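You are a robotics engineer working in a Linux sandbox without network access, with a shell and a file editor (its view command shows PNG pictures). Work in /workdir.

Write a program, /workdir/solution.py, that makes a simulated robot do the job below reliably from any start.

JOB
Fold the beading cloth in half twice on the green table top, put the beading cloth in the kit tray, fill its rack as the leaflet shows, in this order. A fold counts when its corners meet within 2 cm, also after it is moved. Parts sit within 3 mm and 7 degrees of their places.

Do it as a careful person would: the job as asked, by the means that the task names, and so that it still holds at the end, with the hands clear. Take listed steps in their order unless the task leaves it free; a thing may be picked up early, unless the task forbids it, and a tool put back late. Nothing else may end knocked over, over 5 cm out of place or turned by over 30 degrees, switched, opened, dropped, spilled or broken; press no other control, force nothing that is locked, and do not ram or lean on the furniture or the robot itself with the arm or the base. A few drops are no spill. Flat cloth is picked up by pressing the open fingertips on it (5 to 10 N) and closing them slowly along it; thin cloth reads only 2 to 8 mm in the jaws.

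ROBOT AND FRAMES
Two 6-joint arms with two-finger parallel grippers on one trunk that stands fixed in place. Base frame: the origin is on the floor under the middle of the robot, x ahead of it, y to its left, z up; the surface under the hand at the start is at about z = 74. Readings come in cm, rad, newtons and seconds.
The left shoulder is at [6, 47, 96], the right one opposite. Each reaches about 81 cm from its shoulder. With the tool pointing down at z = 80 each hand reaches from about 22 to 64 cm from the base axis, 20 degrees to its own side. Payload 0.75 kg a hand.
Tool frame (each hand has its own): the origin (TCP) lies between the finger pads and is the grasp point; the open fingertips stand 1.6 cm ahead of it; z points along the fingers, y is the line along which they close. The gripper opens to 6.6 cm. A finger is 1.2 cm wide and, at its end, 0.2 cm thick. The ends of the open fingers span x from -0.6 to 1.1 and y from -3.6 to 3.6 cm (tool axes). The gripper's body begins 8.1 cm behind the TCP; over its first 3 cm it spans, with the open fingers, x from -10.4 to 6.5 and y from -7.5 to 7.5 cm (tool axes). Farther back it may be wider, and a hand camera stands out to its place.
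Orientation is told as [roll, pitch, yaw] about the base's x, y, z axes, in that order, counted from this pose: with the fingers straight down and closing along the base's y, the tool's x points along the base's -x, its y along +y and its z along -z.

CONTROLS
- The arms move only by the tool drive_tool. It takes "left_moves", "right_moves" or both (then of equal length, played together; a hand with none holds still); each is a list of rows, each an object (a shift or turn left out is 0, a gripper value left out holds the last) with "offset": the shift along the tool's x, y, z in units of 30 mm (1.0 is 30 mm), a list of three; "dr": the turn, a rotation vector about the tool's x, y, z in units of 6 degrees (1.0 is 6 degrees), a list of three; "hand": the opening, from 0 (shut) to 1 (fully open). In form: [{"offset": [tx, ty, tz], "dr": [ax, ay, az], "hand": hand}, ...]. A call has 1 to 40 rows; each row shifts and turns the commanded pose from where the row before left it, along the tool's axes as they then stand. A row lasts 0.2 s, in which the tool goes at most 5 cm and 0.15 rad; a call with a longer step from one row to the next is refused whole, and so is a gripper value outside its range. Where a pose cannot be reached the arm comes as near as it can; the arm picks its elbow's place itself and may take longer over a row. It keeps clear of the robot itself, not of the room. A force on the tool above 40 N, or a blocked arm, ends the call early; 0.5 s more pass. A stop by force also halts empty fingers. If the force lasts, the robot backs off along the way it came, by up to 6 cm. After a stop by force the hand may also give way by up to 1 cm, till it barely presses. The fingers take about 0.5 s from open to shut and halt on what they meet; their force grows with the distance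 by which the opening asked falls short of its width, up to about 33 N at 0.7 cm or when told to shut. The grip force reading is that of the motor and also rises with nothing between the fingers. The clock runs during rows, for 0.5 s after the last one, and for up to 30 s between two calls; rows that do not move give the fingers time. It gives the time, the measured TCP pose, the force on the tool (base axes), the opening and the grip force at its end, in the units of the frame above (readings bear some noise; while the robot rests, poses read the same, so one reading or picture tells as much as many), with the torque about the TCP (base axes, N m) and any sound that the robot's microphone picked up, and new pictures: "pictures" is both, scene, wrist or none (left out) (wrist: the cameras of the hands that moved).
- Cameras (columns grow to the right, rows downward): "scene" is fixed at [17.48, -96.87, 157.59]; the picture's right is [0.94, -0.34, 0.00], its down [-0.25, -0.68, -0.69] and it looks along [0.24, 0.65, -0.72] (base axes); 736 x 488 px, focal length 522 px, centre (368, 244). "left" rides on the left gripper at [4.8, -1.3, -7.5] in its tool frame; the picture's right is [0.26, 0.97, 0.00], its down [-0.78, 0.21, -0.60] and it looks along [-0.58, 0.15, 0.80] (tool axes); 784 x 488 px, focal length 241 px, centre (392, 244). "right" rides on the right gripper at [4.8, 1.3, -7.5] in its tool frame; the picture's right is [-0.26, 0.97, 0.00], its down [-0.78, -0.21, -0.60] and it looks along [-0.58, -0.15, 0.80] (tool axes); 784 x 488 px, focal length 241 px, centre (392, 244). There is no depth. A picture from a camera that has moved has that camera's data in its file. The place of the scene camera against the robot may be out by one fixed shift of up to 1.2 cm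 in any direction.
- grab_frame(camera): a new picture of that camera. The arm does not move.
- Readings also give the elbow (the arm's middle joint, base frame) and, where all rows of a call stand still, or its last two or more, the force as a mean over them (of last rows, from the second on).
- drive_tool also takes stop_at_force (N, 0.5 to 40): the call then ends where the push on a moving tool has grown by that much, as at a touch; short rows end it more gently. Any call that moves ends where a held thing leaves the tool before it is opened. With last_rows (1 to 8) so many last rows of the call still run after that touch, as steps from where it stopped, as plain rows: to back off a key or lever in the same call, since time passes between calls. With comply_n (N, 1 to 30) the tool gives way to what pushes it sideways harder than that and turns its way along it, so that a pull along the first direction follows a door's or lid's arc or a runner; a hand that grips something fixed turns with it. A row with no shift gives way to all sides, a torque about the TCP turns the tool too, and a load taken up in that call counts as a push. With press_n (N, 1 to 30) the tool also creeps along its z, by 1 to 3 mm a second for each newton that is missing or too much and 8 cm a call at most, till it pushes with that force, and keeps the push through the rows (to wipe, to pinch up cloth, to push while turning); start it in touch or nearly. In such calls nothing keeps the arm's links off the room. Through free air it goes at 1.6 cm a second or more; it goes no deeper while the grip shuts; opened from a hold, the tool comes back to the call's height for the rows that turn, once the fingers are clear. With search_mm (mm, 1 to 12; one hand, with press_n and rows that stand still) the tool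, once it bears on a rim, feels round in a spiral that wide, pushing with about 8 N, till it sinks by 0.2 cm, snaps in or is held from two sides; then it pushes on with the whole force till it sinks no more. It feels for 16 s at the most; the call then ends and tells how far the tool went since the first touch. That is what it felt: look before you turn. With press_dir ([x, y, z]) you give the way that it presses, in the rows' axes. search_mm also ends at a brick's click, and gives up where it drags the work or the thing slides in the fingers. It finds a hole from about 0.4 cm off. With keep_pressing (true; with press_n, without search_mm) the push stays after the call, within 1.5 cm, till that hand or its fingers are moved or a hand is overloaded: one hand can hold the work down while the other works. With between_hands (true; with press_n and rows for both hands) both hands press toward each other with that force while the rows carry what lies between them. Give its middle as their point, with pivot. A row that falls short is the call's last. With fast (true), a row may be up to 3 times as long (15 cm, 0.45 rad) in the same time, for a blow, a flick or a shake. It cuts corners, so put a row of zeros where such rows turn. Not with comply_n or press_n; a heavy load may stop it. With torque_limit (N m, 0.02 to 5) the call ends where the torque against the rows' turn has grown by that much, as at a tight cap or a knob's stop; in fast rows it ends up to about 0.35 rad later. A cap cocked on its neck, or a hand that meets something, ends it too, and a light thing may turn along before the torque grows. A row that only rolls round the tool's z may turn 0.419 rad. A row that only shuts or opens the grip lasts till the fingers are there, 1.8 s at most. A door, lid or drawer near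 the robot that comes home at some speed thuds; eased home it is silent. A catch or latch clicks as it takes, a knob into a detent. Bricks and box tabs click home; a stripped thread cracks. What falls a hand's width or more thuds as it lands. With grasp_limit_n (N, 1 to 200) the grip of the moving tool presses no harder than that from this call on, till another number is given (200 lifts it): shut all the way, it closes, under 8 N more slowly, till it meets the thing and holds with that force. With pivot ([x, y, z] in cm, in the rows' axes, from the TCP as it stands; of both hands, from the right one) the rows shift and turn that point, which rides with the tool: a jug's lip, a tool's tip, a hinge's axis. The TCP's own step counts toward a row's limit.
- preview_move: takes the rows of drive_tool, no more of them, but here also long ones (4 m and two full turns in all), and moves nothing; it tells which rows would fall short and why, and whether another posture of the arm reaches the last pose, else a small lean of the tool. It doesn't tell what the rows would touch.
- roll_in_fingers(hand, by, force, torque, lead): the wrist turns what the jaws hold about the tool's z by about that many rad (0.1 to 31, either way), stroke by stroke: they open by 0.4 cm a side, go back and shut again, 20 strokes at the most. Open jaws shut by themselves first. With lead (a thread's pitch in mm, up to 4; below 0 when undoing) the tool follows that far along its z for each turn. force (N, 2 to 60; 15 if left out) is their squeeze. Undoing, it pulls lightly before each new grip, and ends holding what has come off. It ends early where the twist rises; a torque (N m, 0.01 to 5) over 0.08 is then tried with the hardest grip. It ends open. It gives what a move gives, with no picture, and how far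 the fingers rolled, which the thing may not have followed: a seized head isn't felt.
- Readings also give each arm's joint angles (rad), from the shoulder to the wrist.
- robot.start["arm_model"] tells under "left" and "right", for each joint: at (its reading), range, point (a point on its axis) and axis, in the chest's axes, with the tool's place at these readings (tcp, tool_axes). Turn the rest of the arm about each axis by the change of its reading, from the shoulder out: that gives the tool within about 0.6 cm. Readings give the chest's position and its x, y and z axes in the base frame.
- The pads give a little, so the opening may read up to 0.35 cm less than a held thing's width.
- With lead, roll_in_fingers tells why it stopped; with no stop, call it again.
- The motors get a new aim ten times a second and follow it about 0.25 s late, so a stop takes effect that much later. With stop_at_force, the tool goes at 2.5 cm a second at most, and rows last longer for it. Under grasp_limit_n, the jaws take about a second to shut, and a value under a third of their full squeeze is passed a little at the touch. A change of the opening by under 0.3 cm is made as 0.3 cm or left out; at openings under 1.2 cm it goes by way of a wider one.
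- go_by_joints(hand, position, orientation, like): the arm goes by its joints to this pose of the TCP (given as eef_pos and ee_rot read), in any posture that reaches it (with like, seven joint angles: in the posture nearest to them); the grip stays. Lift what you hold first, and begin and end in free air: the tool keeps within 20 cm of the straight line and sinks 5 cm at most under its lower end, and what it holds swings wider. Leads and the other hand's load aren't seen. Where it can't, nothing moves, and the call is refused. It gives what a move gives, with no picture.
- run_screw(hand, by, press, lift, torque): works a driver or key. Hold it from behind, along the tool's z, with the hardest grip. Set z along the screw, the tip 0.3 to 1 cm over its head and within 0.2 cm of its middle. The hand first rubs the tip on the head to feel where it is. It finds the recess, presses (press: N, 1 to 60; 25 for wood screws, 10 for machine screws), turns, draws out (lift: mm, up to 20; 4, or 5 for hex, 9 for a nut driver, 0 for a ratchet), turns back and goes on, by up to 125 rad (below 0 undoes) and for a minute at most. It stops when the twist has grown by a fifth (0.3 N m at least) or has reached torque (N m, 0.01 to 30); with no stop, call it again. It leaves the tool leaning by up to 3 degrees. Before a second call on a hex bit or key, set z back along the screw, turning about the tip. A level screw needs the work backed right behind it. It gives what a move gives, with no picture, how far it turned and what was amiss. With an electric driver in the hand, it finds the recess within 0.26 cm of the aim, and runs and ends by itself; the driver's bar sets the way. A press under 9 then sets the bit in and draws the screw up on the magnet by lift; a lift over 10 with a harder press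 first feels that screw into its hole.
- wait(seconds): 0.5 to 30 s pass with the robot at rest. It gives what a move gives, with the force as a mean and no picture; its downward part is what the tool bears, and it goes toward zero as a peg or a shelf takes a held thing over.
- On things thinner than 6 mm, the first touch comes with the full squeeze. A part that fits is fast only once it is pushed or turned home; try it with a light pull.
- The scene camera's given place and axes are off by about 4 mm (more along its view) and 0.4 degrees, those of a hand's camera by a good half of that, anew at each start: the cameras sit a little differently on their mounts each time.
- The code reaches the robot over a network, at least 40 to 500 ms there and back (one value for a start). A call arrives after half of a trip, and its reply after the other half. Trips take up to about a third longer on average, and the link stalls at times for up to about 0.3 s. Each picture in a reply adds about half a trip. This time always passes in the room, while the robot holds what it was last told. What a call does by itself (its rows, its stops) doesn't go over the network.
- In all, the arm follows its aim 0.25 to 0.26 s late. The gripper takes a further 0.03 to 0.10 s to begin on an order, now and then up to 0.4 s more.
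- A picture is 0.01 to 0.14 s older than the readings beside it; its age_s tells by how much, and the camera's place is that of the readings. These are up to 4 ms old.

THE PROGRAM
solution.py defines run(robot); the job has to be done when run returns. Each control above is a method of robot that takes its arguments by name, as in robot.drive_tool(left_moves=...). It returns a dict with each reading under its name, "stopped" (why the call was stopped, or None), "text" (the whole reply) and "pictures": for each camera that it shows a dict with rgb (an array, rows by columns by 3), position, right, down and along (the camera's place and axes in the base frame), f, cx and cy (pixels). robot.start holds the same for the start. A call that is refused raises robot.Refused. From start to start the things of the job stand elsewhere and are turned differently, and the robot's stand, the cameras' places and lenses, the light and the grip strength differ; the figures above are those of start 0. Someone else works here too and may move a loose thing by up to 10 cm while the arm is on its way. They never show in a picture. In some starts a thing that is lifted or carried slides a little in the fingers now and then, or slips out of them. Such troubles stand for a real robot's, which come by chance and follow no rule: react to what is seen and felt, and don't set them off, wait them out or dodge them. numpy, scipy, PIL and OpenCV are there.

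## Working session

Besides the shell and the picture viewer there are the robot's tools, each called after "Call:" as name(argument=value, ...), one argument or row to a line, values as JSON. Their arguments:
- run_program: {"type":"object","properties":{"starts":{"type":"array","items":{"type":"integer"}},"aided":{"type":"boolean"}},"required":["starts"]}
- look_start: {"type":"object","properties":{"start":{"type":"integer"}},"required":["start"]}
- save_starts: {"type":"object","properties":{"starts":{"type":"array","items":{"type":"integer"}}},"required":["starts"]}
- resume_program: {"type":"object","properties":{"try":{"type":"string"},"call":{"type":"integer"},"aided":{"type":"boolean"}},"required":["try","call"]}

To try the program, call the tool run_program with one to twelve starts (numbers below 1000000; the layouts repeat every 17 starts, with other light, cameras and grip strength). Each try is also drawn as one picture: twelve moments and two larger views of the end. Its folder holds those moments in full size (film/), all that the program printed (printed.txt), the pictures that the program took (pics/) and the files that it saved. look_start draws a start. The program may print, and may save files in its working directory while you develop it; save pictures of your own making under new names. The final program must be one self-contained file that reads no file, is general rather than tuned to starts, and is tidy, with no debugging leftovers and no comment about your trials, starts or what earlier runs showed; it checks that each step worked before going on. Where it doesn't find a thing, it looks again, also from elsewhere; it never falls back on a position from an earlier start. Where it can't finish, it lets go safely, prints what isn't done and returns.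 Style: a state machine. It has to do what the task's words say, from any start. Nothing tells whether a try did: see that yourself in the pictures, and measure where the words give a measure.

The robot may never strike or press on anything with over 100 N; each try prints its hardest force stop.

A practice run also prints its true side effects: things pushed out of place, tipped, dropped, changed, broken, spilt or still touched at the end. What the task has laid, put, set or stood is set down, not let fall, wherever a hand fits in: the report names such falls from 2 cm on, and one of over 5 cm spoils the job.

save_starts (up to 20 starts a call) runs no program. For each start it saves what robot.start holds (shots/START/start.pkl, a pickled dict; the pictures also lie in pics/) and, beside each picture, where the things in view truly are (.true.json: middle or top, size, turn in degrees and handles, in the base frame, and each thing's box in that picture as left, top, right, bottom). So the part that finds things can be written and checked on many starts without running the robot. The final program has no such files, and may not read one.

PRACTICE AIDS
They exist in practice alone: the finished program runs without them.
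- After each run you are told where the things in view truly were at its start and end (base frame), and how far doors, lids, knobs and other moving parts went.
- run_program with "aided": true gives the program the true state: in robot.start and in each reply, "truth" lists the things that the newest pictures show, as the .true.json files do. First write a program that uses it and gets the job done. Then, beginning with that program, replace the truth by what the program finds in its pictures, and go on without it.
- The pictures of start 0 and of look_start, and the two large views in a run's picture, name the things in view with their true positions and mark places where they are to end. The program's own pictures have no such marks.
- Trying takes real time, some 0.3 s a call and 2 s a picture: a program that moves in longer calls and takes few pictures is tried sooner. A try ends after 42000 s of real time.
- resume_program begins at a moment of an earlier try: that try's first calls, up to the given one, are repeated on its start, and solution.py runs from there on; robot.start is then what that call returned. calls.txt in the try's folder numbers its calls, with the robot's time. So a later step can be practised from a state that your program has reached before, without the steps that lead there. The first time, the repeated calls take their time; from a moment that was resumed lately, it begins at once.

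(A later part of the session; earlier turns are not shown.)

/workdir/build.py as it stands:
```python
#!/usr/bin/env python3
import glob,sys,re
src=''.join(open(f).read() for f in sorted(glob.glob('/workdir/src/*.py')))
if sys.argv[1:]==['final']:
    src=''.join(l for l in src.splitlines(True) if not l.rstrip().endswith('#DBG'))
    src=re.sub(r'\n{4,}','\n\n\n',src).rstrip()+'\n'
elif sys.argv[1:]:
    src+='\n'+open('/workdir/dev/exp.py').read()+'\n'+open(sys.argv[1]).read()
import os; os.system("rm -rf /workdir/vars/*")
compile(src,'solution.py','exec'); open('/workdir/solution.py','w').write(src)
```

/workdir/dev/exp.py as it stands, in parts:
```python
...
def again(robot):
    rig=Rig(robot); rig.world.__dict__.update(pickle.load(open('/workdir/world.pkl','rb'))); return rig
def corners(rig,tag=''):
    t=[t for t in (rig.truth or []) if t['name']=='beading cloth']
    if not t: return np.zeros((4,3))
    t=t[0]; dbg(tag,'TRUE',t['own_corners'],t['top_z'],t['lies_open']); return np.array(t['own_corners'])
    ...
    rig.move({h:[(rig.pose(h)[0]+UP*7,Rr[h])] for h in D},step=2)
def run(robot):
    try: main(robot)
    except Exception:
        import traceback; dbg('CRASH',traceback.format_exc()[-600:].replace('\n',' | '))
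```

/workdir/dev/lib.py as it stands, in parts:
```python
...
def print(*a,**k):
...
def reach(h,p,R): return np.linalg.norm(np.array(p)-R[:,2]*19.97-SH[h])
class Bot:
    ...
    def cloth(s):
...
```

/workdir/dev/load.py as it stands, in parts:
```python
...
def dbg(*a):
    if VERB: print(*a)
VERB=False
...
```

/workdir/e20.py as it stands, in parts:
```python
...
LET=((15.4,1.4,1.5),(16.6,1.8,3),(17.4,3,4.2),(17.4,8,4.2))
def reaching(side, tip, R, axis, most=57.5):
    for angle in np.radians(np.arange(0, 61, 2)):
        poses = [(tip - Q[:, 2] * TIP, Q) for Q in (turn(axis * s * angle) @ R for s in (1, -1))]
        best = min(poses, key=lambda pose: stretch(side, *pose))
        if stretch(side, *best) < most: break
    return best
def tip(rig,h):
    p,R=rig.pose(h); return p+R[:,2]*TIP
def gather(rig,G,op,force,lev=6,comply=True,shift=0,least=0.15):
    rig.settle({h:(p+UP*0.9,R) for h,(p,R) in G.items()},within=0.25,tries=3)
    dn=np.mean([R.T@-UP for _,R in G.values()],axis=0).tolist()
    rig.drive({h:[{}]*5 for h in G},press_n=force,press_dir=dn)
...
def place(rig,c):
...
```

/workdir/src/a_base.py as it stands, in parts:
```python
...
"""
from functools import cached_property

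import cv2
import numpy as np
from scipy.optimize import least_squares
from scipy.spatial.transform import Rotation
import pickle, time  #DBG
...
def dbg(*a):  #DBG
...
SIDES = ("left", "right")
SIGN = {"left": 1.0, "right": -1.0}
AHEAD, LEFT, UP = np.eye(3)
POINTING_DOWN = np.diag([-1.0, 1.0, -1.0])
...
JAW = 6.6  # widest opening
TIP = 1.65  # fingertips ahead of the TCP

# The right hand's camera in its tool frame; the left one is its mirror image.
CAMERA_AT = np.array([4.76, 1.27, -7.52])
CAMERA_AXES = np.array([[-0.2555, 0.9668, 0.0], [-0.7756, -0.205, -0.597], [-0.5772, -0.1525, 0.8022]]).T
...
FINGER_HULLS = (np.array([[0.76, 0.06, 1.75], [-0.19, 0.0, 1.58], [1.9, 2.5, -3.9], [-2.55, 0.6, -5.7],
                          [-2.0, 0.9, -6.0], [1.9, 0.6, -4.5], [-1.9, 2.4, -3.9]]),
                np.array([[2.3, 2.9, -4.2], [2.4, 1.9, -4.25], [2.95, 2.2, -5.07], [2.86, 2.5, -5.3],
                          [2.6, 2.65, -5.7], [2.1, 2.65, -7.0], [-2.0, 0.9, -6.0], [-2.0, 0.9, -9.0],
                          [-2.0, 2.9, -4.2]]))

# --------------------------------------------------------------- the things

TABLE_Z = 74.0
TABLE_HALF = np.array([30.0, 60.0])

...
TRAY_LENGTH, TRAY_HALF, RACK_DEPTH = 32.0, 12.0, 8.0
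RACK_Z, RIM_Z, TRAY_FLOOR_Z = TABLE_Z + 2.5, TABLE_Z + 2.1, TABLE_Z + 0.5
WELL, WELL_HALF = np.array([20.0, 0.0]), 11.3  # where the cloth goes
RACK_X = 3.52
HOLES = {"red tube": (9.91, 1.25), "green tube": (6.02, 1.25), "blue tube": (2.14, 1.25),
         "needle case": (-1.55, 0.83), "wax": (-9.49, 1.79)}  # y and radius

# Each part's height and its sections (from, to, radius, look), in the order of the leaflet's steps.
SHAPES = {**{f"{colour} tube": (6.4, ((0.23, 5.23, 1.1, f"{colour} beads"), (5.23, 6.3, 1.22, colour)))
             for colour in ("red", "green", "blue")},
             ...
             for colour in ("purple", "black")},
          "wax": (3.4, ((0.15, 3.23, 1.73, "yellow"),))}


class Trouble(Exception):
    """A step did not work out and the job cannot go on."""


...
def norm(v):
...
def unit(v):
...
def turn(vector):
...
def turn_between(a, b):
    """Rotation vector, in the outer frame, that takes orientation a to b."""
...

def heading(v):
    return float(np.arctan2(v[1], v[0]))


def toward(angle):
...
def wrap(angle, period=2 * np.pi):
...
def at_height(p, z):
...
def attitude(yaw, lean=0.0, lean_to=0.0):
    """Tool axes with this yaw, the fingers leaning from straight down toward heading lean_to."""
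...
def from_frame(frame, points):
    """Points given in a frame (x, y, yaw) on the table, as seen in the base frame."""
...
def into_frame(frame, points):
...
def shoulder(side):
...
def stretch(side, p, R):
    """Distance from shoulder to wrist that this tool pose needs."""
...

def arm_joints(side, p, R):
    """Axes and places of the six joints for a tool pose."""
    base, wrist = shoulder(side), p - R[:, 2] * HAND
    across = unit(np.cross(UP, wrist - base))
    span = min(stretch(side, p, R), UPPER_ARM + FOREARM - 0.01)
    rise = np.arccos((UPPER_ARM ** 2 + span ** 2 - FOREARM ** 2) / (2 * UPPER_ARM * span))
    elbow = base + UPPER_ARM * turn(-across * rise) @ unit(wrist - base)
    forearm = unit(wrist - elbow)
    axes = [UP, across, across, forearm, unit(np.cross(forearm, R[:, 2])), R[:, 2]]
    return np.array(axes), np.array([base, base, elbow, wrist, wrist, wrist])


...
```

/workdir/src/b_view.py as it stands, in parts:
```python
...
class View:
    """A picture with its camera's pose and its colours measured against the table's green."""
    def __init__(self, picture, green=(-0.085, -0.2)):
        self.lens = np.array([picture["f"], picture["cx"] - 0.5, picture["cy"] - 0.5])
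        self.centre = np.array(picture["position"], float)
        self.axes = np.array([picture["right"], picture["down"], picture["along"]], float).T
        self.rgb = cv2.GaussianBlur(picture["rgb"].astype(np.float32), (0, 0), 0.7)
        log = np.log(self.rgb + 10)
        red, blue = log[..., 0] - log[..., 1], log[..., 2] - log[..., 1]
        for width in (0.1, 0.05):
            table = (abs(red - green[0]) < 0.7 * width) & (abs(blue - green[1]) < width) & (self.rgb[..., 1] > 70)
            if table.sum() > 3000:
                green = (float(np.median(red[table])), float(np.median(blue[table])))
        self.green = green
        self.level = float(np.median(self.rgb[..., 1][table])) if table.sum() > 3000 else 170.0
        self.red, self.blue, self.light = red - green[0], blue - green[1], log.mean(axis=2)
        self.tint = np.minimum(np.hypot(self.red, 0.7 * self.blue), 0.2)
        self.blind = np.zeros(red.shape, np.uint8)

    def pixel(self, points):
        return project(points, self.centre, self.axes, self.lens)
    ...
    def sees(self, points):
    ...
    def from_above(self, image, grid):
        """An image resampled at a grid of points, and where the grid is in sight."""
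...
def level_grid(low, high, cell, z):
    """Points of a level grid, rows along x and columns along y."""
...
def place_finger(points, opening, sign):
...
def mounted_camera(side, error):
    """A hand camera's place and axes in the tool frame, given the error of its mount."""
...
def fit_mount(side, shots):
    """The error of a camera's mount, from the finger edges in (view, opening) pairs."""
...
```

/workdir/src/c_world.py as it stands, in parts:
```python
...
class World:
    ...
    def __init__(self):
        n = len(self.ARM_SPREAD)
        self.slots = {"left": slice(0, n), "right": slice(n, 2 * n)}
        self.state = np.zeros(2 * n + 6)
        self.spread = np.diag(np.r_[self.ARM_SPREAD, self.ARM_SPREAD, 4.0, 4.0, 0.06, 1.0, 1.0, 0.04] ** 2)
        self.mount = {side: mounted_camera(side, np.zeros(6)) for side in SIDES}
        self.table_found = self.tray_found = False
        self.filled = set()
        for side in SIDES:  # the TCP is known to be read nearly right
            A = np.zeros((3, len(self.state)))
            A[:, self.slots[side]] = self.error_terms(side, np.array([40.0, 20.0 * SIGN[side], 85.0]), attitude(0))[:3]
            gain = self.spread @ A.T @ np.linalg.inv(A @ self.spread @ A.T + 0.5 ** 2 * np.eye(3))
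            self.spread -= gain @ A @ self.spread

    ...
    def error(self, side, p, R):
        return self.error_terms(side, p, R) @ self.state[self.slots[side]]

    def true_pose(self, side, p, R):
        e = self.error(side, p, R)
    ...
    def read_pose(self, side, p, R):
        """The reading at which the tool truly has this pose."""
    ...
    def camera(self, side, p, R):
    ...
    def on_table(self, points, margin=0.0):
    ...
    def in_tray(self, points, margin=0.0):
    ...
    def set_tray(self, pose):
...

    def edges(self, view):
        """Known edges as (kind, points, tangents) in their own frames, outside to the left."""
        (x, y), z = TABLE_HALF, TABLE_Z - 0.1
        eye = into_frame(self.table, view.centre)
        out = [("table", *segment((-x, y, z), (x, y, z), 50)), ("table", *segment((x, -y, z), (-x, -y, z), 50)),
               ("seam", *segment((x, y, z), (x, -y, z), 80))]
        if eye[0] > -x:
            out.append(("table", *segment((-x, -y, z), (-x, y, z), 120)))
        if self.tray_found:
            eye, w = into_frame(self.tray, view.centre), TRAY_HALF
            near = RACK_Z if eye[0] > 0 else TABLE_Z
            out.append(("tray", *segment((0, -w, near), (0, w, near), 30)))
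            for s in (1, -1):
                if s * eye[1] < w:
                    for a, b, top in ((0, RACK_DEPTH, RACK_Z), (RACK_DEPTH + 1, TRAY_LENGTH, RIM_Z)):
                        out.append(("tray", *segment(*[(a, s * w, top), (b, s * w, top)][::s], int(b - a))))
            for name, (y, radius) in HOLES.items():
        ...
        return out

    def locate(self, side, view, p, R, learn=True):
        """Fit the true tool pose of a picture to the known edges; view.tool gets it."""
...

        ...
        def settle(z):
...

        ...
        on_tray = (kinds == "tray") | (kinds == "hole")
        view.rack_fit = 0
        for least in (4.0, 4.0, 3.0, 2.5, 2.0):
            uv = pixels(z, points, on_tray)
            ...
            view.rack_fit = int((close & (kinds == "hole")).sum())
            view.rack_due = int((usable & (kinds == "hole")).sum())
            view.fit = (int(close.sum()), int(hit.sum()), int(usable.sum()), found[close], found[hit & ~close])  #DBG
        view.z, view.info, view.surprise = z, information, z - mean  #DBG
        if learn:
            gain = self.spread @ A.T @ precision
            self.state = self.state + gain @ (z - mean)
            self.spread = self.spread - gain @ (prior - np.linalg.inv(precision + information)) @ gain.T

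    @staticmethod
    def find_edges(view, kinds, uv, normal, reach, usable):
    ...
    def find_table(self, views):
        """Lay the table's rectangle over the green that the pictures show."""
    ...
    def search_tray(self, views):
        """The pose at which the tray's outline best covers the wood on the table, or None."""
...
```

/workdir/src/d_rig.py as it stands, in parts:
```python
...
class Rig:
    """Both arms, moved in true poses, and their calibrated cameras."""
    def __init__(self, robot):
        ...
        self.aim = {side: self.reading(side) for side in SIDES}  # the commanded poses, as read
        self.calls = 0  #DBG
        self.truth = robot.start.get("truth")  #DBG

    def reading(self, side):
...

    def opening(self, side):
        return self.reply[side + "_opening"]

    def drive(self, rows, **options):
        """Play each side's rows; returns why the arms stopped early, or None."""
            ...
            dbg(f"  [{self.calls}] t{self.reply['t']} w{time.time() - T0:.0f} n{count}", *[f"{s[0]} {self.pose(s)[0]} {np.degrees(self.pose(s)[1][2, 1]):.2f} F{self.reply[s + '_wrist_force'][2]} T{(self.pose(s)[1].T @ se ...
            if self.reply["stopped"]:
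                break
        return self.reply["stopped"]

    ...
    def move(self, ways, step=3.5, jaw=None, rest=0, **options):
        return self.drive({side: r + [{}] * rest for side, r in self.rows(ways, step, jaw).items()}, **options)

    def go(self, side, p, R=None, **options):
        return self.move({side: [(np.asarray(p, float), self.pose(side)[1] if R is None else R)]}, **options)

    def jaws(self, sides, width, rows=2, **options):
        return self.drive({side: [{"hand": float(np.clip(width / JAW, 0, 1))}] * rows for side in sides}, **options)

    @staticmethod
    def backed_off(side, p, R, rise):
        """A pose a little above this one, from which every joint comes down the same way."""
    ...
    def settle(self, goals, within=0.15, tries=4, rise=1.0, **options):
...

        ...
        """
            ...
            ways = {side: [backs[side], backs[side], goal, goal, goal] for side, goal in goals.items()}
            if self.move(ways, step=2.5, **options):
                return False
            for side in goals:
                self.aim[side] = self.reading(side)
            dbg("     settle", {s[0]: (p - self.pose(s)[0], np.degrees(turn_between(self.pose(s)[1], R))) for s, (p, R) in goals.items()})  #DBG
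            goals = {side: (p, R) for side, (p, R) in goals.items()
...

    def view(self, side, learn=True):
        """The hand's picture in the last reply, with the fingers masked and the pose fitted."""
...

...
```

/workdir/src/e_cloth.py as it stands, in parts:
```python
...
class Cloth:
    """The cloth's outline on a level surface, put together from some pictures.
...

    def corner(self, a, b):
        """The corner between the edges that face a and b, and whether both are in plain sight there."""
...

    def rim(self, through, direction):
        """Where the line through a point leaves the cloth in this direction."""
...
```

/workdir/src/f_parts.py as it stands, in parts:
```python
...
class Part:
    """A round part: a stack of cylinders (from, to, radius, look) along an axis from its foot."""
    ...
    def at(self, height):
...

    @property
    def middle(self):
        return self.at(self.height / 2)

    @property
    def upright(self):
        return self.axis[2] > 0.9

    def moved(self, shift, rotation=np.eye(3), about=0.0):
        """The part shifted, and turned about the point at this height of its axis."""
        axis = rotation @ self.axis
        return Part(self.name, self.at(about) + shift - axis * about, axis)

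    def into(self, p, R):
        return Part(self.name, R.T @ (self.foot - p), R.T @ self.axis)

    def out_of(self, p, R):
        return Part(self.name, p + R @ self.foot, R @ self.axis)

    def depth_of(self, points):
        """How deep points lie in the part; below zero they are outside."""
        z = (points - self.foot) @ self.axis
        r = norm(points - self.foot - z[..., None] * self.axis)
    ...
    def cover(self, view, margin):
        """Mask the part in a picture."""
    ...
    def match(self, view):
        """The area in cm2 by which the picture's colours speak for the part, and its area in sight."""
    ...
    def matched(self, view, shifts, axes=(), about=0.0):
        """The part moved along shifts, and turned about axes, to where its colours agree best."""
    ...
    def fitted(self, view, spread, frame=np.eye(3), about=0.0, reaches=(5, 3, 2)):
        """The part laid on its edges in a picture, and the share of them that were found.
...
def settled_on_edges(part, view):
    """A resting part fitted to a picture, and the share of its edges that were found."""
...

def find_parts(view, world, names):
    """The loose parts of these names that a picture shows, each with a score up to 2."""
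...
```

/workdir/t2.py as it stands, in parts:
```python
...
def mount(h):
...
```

```bash
cd /workdir && grep -h -A1 -E "^  \[" runs/028_start3/log.txt | sed -n 14,44p | cut -c1-170; cat > t27.py <<'E'
exec(open('dev/load.py').read())
for p in ((28.5,-30.6,83),(28.5,-50,80),(33.5,-25.5,83),(33.5,-45,80),(38.5,-15.6,83),(38.5,-35,80),(36,0,84)):
    R=attitude(np.pi/2); p=np.array(p); q,Q=Rig.backed_off('right',p,R,1.0)
    print(p,q-p,(q+Q[:,2]*5.5)-(p+R[:,2]*5.5),np.degrees(turn_between(R,Q)))
print([ (t['name'],t['size']) for t in pickle.load(open('runs/028_start3/parts.pkl','rb'))])
E
python3 t27.py; cat t17.py
```

```text
  [6] t16.1 w57 n9 l [34.21 39.77 95.94] -0.73 F0.8 T0.03 o6.6 g0.1 r [ 32.71 -44.45  83.24] -0.89 F3.3 T-0.11 o6.6 g0.1 pictures 
     view left (79, 79, 85) 0 [ 0.1   0.24 -0.33] [ 0.12 -0.24  0.11]
--
  [7] t18.4 w65 n7 l [42.22 32.23 88.09] -0.57 F-0.1 T0.05 o4.49 g0.0 
  [8] t20.2 w72 n6 l [42.74 31.91 84.48] -0.96 F2.2 T-0.02 o4.49 g0.0 pictures 
     settle {'l': (array([-0.29,  0.19, -0.48]), array([0.96, 0.34, 0.26]))}
  [9] t22.0 w78 n5 l [42.52 32.22 83.97] 0.03 F2.7 T0.01 o4.49 g0.2 pictures 
     settle {'l': (array([-0.07, -0.12,  0.03]), array([-0.03,  0.01, -0.31]))}
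--
  [10] t23.9 w84 n6 l [42.43 32.11 79.57] 0.02 F2.3 T0.00 o4.49 g0.0 pictures 
     settle {'l': (array([ 0.02, -0.01, -0.07]), array([-0.02,  0.22, -0.02]))}
--
  [11] t25.3 w89 n2 l [42.44 32.11 79.52] 0.02 F5.7 T0.01 o2.24 g33.0 
GRIP sample tube 2.24
  [12] t26.7 w94 n4 l [41.82 32.25 83.29] 0.93 F-5.3 T0.04 o2.24 g32.8 pictures 
     view left (25, 25, 26) 0 [ 0.05 -0.03  0.08] [ 0.05  0.2  -0.17]
--
  [13] t28.7 w101 n6 l [42.48 31.97 79.58] 0.17 F5.7 T-0.03 o2.24 g32.9 
  [14] t29.9 w106 n2 l [42.47 31.98 79.56] 0.29 F1.7 T0.07 o4.56 g0.1 
  [15] t32.0 w111 n7 l [34.93 19.42 87.33] 0.89 F-1.2 T0.09 o4.56 g0.0 
  [16] t33.9 w117 n6 l [35.28 19.06 83.87] -0.02 F1.8 T0.02 o4.56 g0.1 pictures 
     settle {'l': (array([-0.03,  0.14,  0.13]), array([ 0.02, -0.21,  0.46]))}
--
  [17] t35.9 w125 n6 l [35.25 19.29 79.51] 0.14 F3.0 T-0.04 o4.56 g0.1 pictures 
     settle {'l': (array([-0.  , -0.09, -0.01]), array([-0.14,  0.19, -0.35]))}
--
  [18] t37.3 w130 n2 l [35.27 19.33 79.46] 0.34 F4.5 T0.12 o2.18 g33.1 
GRIP sample tube 2.18
  [19] t38.7 w135 n4 l [34.76 19.66 83.31] 1.37 F-4.6 T0.06 o2.18 g33.0 pictures 
     view left (34, 34, 36) 0 [-0.06 -0.02 -0.02] [-0.13 -0.03 -0.07]
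--
[ 28.5 -30.6  83. ] [0.27 0.27 1.18] [0.36 0.23 1.18] [-0.46 -0.97  0.16]
[ 28.5 -50.   80. ] [ 0.54 -0.01  1.18] [ 0.6  -0.09  1.18] [-0.82 -0.58  0.31]
[ 33.5 -25.5  83. ] [0.24 0.35 1.22] [0.35 0.31 1.22] [-0.47 -1.09  0.07]
[ 33.5 -45.   80. ] [0.56 0.14 1.22] [0.63 0.07 1.22] [-0.76 -0.78  0.26]
[ 38.5 -15.6  83. ] [0.12 0.41 1.27] [0.24 0.37 1.27] [-0.45 -1.27 -0.14]
[ 38.5 -35.   80. ] [0.48 0.35 1.26] [0.58 0.29 1.26] [-0.61 -1.05  0.17]
[36  0 84] [-0.13  0.35  1.53] [0.02 0.33 1.53] [-0.17 -1.54 -0.58]
[('sample tube', [2.5, 2.4, 6.4]), ('sample tube', [2.5, 2.4, 6.4]), ('sample tube', [2.5, 2.4, 6.4]), ('needle case', [1.6, 1.5, 6.5]), ('thread bobbin', [2.7, 2.7, 2.2]), ('thread bobbin', [2.7, 2.7, 2.2]), ('beeswax cake', [3.5, 3.3, 3.4])]
exec(open('dev/load.py').read())
import re,ast
def views(run,tag):
    for d in sorted(glob.glob(f'runs/{run}_*')):
        L=open(d+'/log.txt').read().splitlines()
        for k in [i for i,l in enumerate(L) if l.startswith(tag+' TRUE')][:1]:
            n=int(re.findall(r'(?m)^  \[(\d+)\]','\n'.join(L[:k]))[-1]); f=f'{d}/v{n:03d}_right.pkl'
            if os.path.exists(f): yield d[5:8]+'_'+d.split('start')[1],loadview(f),np.array(ast.literal_eval(re.match(r'.* TRUE (\[\[.*\]\])',L[k])[1]))
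ims=[]
for run,tag in(('024','FOLD2'),('025','FOLD2'),('026','FOLD2'),('027','FOLD2'),('027','END')):
  for name,v,tr in views(run,tag):
    c=Cloth([v],tr.mean(0)+[8,-8,0],span=22,z=74.8)
    g=level_grid((0,0),(17,17),0.1,0); P=c.corners[0]+g[...,:1]*c.ahead-g[...,1:2]*c.left
    pale,seen=v.from_above(v.blue+0*v.red,P); im=sample(v.rgb,v.pixel(P)).astype(np.uint8)
    li,_=v.from_above(np.log(v.rgb[...,2]+10),P); top=cv2.morphologyEx(li,cv2.MORPH_TOPHAT,np.ones((9,9),np.uint8))
    white=(top>0.3)&seen
    inner=white[55:140,55:135].sum()*0.01; side=white[60:145,8:50].any(axis=1).mean()
    print(name,tag,'inner %.1f side %.2f seen %.2f'%(inner,side,seen.mean()),c.size,round(c.area),c.sure*1,end=' || ' if len(ims)%2==0 else '\n')
    im[white]=(0,0,255); cv2.putText(im,name,(60,90),0,0.45,(0,0,0),1); ims.append(im)
sheet(ims,12,0.75)
```

```bash
cd /workdir && OMP_NUM_THREADS=1 python3 t17.py | sed -e 's/seen [0-9.]* //g' | cut -c1-170
```

```text
024_34 FOLD2 inner 0.0 side 0.62 [14.62 17.26] 205 [0 0 1 1] || 024_35 FOLD2 inner 0.0 side 0.69 [15.51 17.46] 215 [0 0 1 1]
024_36 FOLD2 inner 0.0 side 0.76 [15.48 17.41] 216 [0 0 1 1] || 024_37 FOLD2 inner 0.0 side 0.87 [16.05 16.76] 236 [0 0 1 0]
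024_38 FOLD2 inner 0.1 side 0.71 [15.45 16.5 ] 204 [0 0 1 1] || 024_39 FOLD2 inner 0.0 side 0.55 [14.4  17.41] 199 [0 0 1 1]
024_40 FOLD2 inner 0.0 side 0.85 [16.   17.58] 250 [0 0 1 1] || 024_44 FOLD2 inner 0.0 side 0.95 [16.58 17.23] 243 [0 0 1 1]
024_45 FOLD2 inner 0.0 side 0.80 [15.4  16.79] 222 [0 0 1 1] || 024_46 FOLD2 inner 0.0 side 0.67 [14.55 17.25] 208 [0 0 1 1]
024_47 FOLD2 inner 0.0 side 0.94 [16.13 17.05] 253 [0 0 1 0] || 024_48 FOLD2 inner 0.0 side 0.67 [15.55 16.98] 214 [0 0 1 1]
025_34 FOLD2 inner 0.0 side 1.00 [16.67 16.89] 253 [1 1 1 0] || 025_35 FOLD2 inner 0.0 side 1.00 [16.5  16.95] 260 [1 1 1 0]
025_36 FOLD2 inner 0.0 side 1.00 [16.55 17.06] 255 [1 1 1 0] || 025_37 FOLD2 inner 0.0 side 1.00 [17.01 16.94] 262 [1 1 1 0]
025_39 FOLD2 inner 0.0 side 1.00 [16.8 16.8] 258 [1 1 1 0] || 025_40 FOLD2 inner 0.0 side 1.00 [16.65 17.1 ] 259 [1 1 1 0]
025_41 FOLD2 inner 0.0 side 1.00 [16.52 16.96] 257 [1 1 1 0] || 025_44 FOLD2 inner 0.0 side 1.00 [16.74 17.2 ] 258 [1 1 0 1]
025_45 FOLD2 inner 0.0 side 1.00 [16.5 17.1] 258 [1 1 1 1] || 025_46 FOLD2 inner 0.0 side 1.00 [16.46 16.76] 251 [1 1 1 0]
025_47 FOLD2 inner 0.0 side 1.00 [16.65 16.8 ] 255 [1 1 1 1] || 025_48 FOLD2 inner 0.0 side 1.00 [16.65 16.95] 260 [1 1 1 1]
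026_34 FOLD2 inner 0.0 side 1.00 [17.08 16.35] 252 [1 1 1 0] || 026_35 FOLD2 inner 0.0 side 1.00 [16.61 17.03] 257 [1 1 1 0]
026_36 FOLD2 inner 0.0 side 1.00 [17.01 16.47] 252 [1 1 1 0] || 026_37 FOLD2 inner 0.0 side 1.00 [17.25 16.45] 257 [1 1 1 0]
026_39 FOLD2 inner 0.0 side 1.00 [16.65 16.95] 256 [1 1 1 0] || 026_40 FOLD2 inner 0.0 side 1.00 [17.19 16.52] 253 [1 1 1 0]
026_41 FOLD2 inner 0.0 side 1.00 [16.62 16.53] 254 [1 1 1 0] || 026_44 FOLD2 inner 0.0 side 1.00 [16.5  17.43] 252 [1 1 0 1]
026_45 FOLD2 inner 0.0 side 1.00 [16.63 16.9 ] 258 [1 1 1 0] || 026_46 FOLD2 inner 0.0 side 1.00 [16.49 16.24] 247 [1 1 1 0]
026_47 FOLD2 inner 0.0 side 1.00 [16.65 16.95] 260 [1 1 1 0] || 026_57 FOLD2 inner 0.0 side 1.00 [16.8  16.65] 257 [1 1 1 1]
027_0 FOLD2 inner 0.0 side 1.00 [16.2  16.95] 253 [1 1 1 0] || 027_1 FOLD2 inner 0.0 side 1.00 [16.35 16.95] 254 [1 1 1 0]
027_10 FOLD2 inner 0.0 side 1.00 [16.5  17.12] 254 [1 1 0 1] || 027_12 FOLD2 inner 0.0 side 1.00 [16.46 16.55] 252 [1 1 1 0]
027_13 FOLD2 inner 0.0 side 1.00 [17.01 16.86] 259 [1 1 1 0] || 027_2 FOLD2 inner 0.0 side 1.00 [16.54 16.75] 251 [1 1 1 0]
027_3 FOLD2 inner 0.0 side 1.00 [16.98 16.45] 253 [1 1 1 0] || 027_4 FOLD2 inner 0.0 side 1.00 [16.74 16.79] 255 [1 1 1 0]
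027_5 FOLD2 inner 0.0 side 1.00 [16.38 16.8 ] 253 [1 1 1 0] || 027_6 FOLD2 inner 0.0 side 1.00 [16.96 16.87] 262 [1 1 1 1]
027_7 FOLD2 inner 0.0 side 1.00 [16.42 16.54] 249 [1 1 1 0] || 027_8 FOLD2 inner 0.0 side 1.00 [16.93 16.55] 255 [1 1 1 0]
027_0 END inner 0.0 side 1.00 [16.8 16.8] 262 [1 1 1 0] || 027_1 END inner 0.0 side 1.00 [16.71 16.99] 265 [1 1 1 1]
027_10 END inner 0.0 side 1.00 [16.28 17.12] 257 [0 0 1 0] || 027_12 END inner 0.0 side 1.00 [16.58 16.79] 258 [1 1 1 0]
027_13 END inner 0.0 side 1.00 [16.65 17.1 ] 262 [0 0 1 0] || 027_2 END inner 0.0 side 1.00 [16.73 16.66] 257 [1 1 1 0]
027_3 END inner 0.0 side 1.00 [16.92 16.88] 261 [1 1 1 0] || 027_4 END inner 0.0 side 1.00 [16.67 16.67] 256 [0 1 1 0]
027_5 END inner 0.0 side 1.00 [16.77 16.89] 264 [1 1 1 0] || 027_6 END inner 0.0 side 1.00 [17.05 17.26] 257 [0 1 1 0]
027_7 END inner 0.0 side 1.00 [17.27 16.71] 254 [1 1 1 0] || 027_8 END inner 0.0 side 1.00 [16.75 16.81] 261 [1 1 1 0]
```

View /workdir/v/a.png

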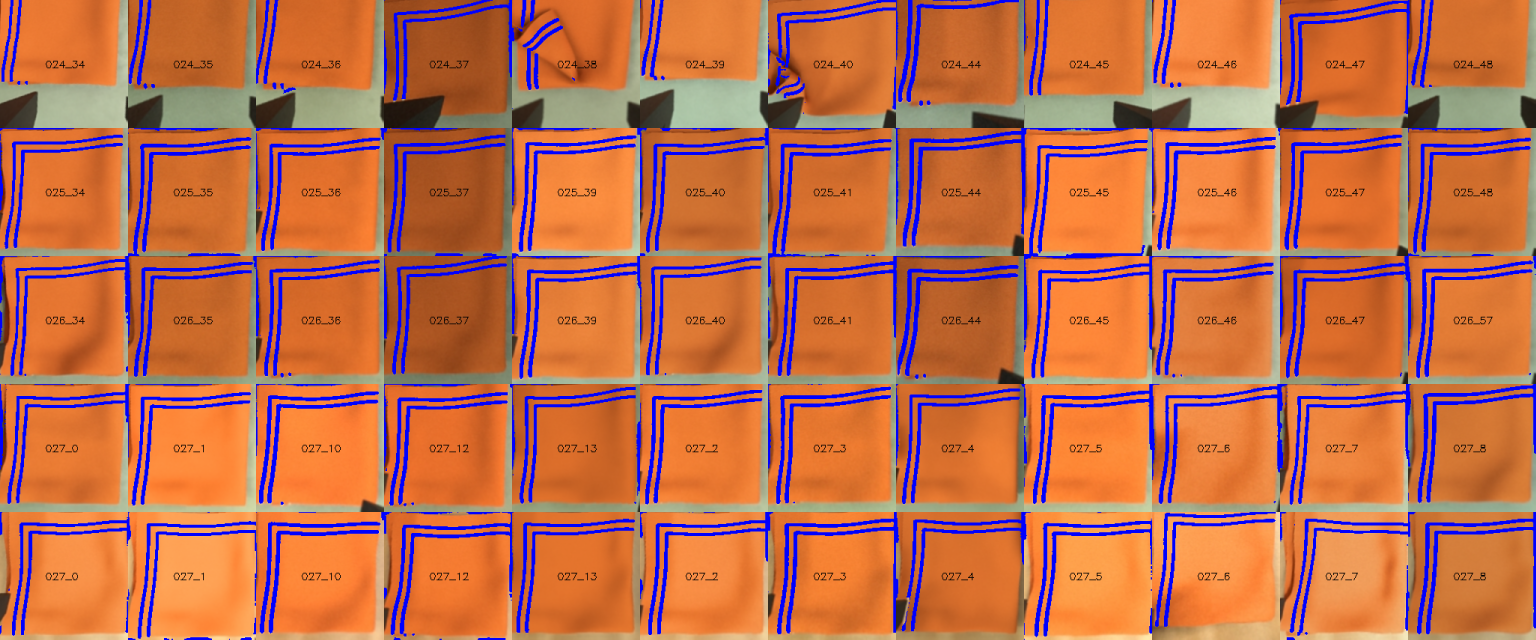

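```bash
cd /workdir && cp -r src src_ctx7 && python3 - <<'E'
import re
def sub(f,a,b):
    s=open(f).read(); assert s.count(a)==1,(f,a,s.count(a)); open(f,'w').write(s.replace(a,b))
A='src/a_base.py'
sub(A,'from functools import cached_property\n','from collections import Counter\nfrom enum import Enum, auto\nfrom functools import cached_property\n')
sub(A,'from scipy.optimize import least_squares\n','')
sub(A,'''                          [-2.0, 2.9, -4.2]]))
''','''                          [-2.0, 2.9, -4.2]]))

# The undersides of the gripper's rail, camera and housing.
BODY_HULLS = tuple(np.array([[x, y, z] for x in xs for y in (-half, half)])
                   for xs, half, z in (((-3.5, 3.5), 7.5, -8.0), ((3.5, 6.5), 3.5, -7.0), ((-10.4, -3.5), 2.5, -10.0)))
''')
sub(A,'''RACK_X = 3.52
HOLES = {"red tube": (9.91, 1.25), "green tube": (6.02, 1.25), "blue tube": (2.14, 1.25),
         "needle case": (-1.55, 0.83), "wax": (-9.49, 1.79)}  # y and radius

# Each part's height and its sections (from, to, radius, look), in the order of the leaflet's steps.
''','''RACK_X, PIN_Y, PIN_Z = 3.53, -5.23, RACK_Z + 4.6
HOLES = {"red tube": (9.91, 1.25), "green tube": (6.02, 1.25), "blue tube": (2.135, 1.25),
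         "needle case": (-1.555, 0.84), "wax": (-9.49, 1.79)}  # y and radius

# Each part's place (y, height of its foot, height of the way in), in the order of the leaflet's steps.
SEATS = {**{name: (HOLES[name][0], TRAY_FLOOR_Z, RACK_Z) for name in list(HOLES)[:4]},
         "purple bobbin": (PIN_Y, RACK_Z, PIN_Z), "black bobbin": (PIN_Y, RACK_Z + 2.2, PIN_Z),
         "wax": (HOLES["wax"][0], TRAY_FLOOR_Z, RACK_Z)}

# Each part's height and its sections (from, to, radius, look).
''')
sub(A,'''          "wax": (3.4, ((0.15, 3.23, 1.73, "yellow"),))}


class Trouble(Exception):
    """A step did not work out and the job cannot go on."""
''','''          "wax": (3.4, ((0.15, 3.23, 1.73, "yellow"),)),
          "pin": (4.6, ((0.0, 4.6, 0.35, "brown"),))}

CLOTH_SIDE = 32.3


class Trouble(Exception):
    """A step did not work out and the job cannot go on."""


class Interrupted(Exception):
    """A move was cut short, or a held thing has left the fingers: time to look again."""
''')
sub(A,'''def heading(v):''','''def turn_onto(a, b):
    """The least rotation that takes direction a to b."""
    return turn(unit(np.cross(a, b)) * np.arccos(np.clip(a @ b, -1, 1)))


def heading(v):''')
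sub(A,'''def arm_joints(side, p, R):''','''def reaching(side, tip, R, axis, most=57.5):
    """A pose with the fingertips at tip, leaning about axis just enough to be in reach."""
    for angle in np.radians(np.arange(0, 61, 2)):
        poses = [(tip - Q[:, 2] * TIP, Q) for Q in (turn(axis * s * angle) @ R for s in (1, -1))]
        best = min(poses, key=lambda pose: stretch(side, *pose))
        if stretch(side, *best) < most:
            break
    return best


def arm_joints(side, p, R):''')
C='src/c_world.py'
sub(C,'''        self.filled = set()
''','''        self.filled = set()  # the parts that sit in the rack
        self.rest = {side: np.zeros(6) for side in SIDES}  # the play that each hand's last picture showed
''')
sub(C,'''@ self.state[self.slots[side]]

''','''@ self.state[self.slots[side]] + self.rest[side]

''')
sub(C,'''    def edges(self, view):''','''    def doubt_tray(self, shift):
        """Allow for the tray having slid by about this much."""
        self.spread[-3:, -3:] += np.diag([shift, shift, shift / 25]) ** 2

    def seat(self, name):
        """A part as it sits in its place."""
        return Part(name, from_frame(self.tray, [RACK_X, *SEATS[name][:2]]))

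    def on_rack(self):
        """All that stands up from the rack."""
        pin = Part("pin", from_frame(self.tray, [RACK_X, PIN_Y, RACK_Z]))
        return [pin] + [self.seat(name) for name in self.filled] if self.tray_found else []

    def edges(self, view):''')
sub(C,'def locate(self, side, view, p, R, learn=True):','def locate(self, side, view, p, R):')
sub(C,'''        if learn:
            gain = self.spread @ A.T @ precision
            self.state = self.state + gain @ (z - mean)
            self.spread = self.spread - gain @ (prior - np.linalg.inv(precision + information)) @ gain.T
''','''        gain = self.spread @ A.T @ precision
        self.state = self.state + gain @ (z - mean)
        self.spread = self.spread - gain @ (prior - np.linalg.inv(precision + information)) @ gain.T
        self.rest[side] = z[:6] - A[:6] @ self.state
''')
sub(C,'        view.rack_fit = 0\n','')
sub(C,'            view.rack_due = int((usable & (kinds == "hole")).sum())\n','            view.tray_share = (close & on_tray).sum() / max((view.sees(placed) & on_tray).sum(), 1)\n')
sub('src/b_view.py','''        self.blind = np.zeros(red.shape, np.uint8)
''','''        self.blind = np.zeros(red.shape, np.uint8)
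        self.rack_fit, self.tray_share = 0, 0.0  # how many hole edges, and what share of the tray's, were found
''')
D='src/d_rig.py'
s=open(D).read(); i=s.index('    def view(self, side')
s=s[:i]+'''    def view(self, side):
        """The hand's picture in the last reply, with the held part and the hand's pose fitted to it."""
        if side not in self.reply["pictures"]:
            raise Interrupted("no picture came")
        view = View(self.reply["pictures"][side], self.green[side])
        self.green[side] = view.green
        view.centre, view.axes = self.world.mount[side]
        for sign in (1, -1):
            for hull in FINGER_HULLS:
                outline = np.round(view.pixel(place_finger(hull, self.opening(side), sign))).astype(np.int32)
                cv2.fillConvexPoly(view.blind, cv2.convexHull(outline), 1)
        view.blind = cv2.dilate(view.blind, np.ones((5, 5), np.uint8))
        fingers = np.packbits(view.blind)  #DBG
        if self.held[side]:
            self.held[side] = in_the_jaws(self.held[side], view)
            self.held[side].cover(view, 0.12)
        view.tool = self.pose(side)
        view.centre, view.axes = self.world.camera(side, *view.tool)
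        if self.world.table_found:
            blind = view.blind.copy()
            for part in self.world.on_rack():
                part.cover(view, 0.25)
            self.world.locate(side, view, *self.reading(side))
            view.blind = blind
            dbg("     view", side, getattr(view, "fit", [0] * 3)[:3], view.rack_fit, "%.2f" % view.tray_share, view.surprise[:3], np.degrees(view.surprise[3:6]), view.surprise[9:])  #DBG
        pickle.dump(dict(side=side, pic=self.reply["pictures"][side], centre=view.centre, axes=view.axes, tool=view.tool, blind=fingers, opening=self.opening(side), reading=self.reading(side), truth=self.truth, world=self.world.__dict__, held=self.held[side] and self.held[side].__dict__, fit=getattr(view, "fit", None)), open(f"v{self.calls:03d}_{side}.pkl", "wb"))  #DBG
        return view

    def look(self, ways, **options):
        """Move, come to rest and return each moved hand's view."""
        self.move(ways, pictures="wrist", **{"rest": 2, **options})
        return {side: self.view(side) for side in ways}
'''
open(D,'w').write(s)
sub(D,'''        self.calls = 0  #DBG''','''        self.held = dict.fromkeys(SIDES)  # the part in each hand, in the tool frame
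        self.calls = 0  #DBG''')
sub(D,'''    def opening(self, side):
        return self.reply[side + "_opening"]
''','''    def tip(self, side):
        p, R = self.pose(side)
        return p + R[:, 2] * TIP

    def opening(self, side):
        return self.reply[side + "_opening"]

    def row_axes(self, side, direction):
        """A true direction in the axes of the hand's rows."""
        p, R = self.pose(side)
        (a, Q), (b, _) = (self.world.read_pose(side, q, R) for q in (p, p + direction))
        return Q.T @ (b - a)

    def catch_up(self, *sides):
        """Count further moves from where the hands have got to, so that their sag is made up for."""
        for side in sides:
            self.aim[side] = self.reading(side)
''')
sub(D,'''            if self.reply["stopped"]:
                break
''','''            for side, part in self.held.items():
                if part and self.opening(side) < part.radius:
                    self.held[side] = None
                    raise Interrupted(f"the {part.name} has slipped out")
            if self.reply["stopped"]:
                break
''')
sub(D,'''        return self.drive({side: r + [{}] * rest for side, r in self.rows(ways, step, jaw).items()}, **options)

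    def go(self, side, p, R=None, **options):
        return self.move({side: [(np.asarray(p, float), self.pose(side)[1] if R is None else R)]}, **options)

    def jaws(self, sides, width, rows=2, **options):
        return self.drive({side: [{"hand": float(np.clip(width / JAW, 0, 1))}] * rows for side in sides}, **options)
''','''        stopped = self.drive({side: r + [{}] * rest for side, r in self.rows(ways, step, jaw).items()}, **options)
        if stopped:
            raise Interrupted(stopped)

    def jaws(self, side, width, **options):
        return self.drive({side: [{"hand": float(np.clip(width / JAW, 0, 1))}] * 2}, **options)

    def press(self, rows, force, **options):
        """Play each side's rows, or so many still ones, while the hands press straight down."""
        down = np.mean([self.row_axes(side, -UP) for side in rows], axis=0)
        rows = {side: [{}] * r if isinstance(r, int) else r for side, r in rows.items()}
        return self.drive(rows, press_n=force, press_dir=unit(down).tolist(), **options)
''')
sub(D,'''            if self.move(ways, step=2.5, **options):
                return False
            for side in goals:
                self.aim[side] = self.reading(side)
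''','''            self.move(ways, step=2.5, **options)
            self.catch_up(*goals)
''')
sub('src/e_cloth.py','''    def corner(self, a, b):''','''    @property
    def folds(self):
        """How often the cloth is neatly folded, going by its outline; None where it is not neat."""
        for folds, sides in enumerate(((1.0, 1.0), (0.5, 1.0), (0.5, 0.5))):
            due = CLOTH_SIDE * np.array(sides)
            if abs(np.sort(self.size) - due).max() < 3.0 and self.area > 0.78 * due.prod():
                return folds
        return None

    def has_ear(self, view):
        """Whether the far corner of a packet lies turned back: its border lines then run crooked."""
        local = level_grid((5.0, 0.8), (14.0, 13.0), 0.1, 0.0)
        grid = self.corners[0] + local[..., :1] * self.ahead - local[..., 1:2] * self.left
        pale, seen = view.from_above(np.log(view.rgb[..., 2] + 10), grid)
        line = (cv2.morphologyEx(pale, cv2.MORPH_TOPHAT, np.ones((9, 9), np.uint8)) > 0.3) & seen
        rows = np.flatnonzero(line.any(axis=1))
        if len(rows) < 20:
            return False
        inmost = line[rows, ::-1].argmax(axis=1)
        return bool((abs(inmost - np.polyval(np.polyfit(rows, inmost, 2), rows)) > 4).sum() > 3)

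    def corner(self, a, b):''')
open('src/e_cloth.py','a').write('\n') if not open('src/e_cloth.py').read().endswith('\n') else None
sub('src/f_parts.py','''def find_parts(view, world, names):''','''def in_the_jaws(part, view):
    """A held part fitted to a picture in the tool frame; it may have slid or turned between the pads."""
    x, y, z = np.eye(3)
    pads = float((PAD - part.foot) @ part.axis)
    spread = (0.3, 0.1, 0.25, 0.015, 0.06, 0.015)
    best, share = part.fitted(view, spread, about=pads)
    votes, in_sight = best.match(view)
    if share < 0.5 or votes < 0.55 * in_sight:
        other, more = part.matched(view, (x, z), (y,), pads).fitted(view, spread, about=pads)
        if more > share:
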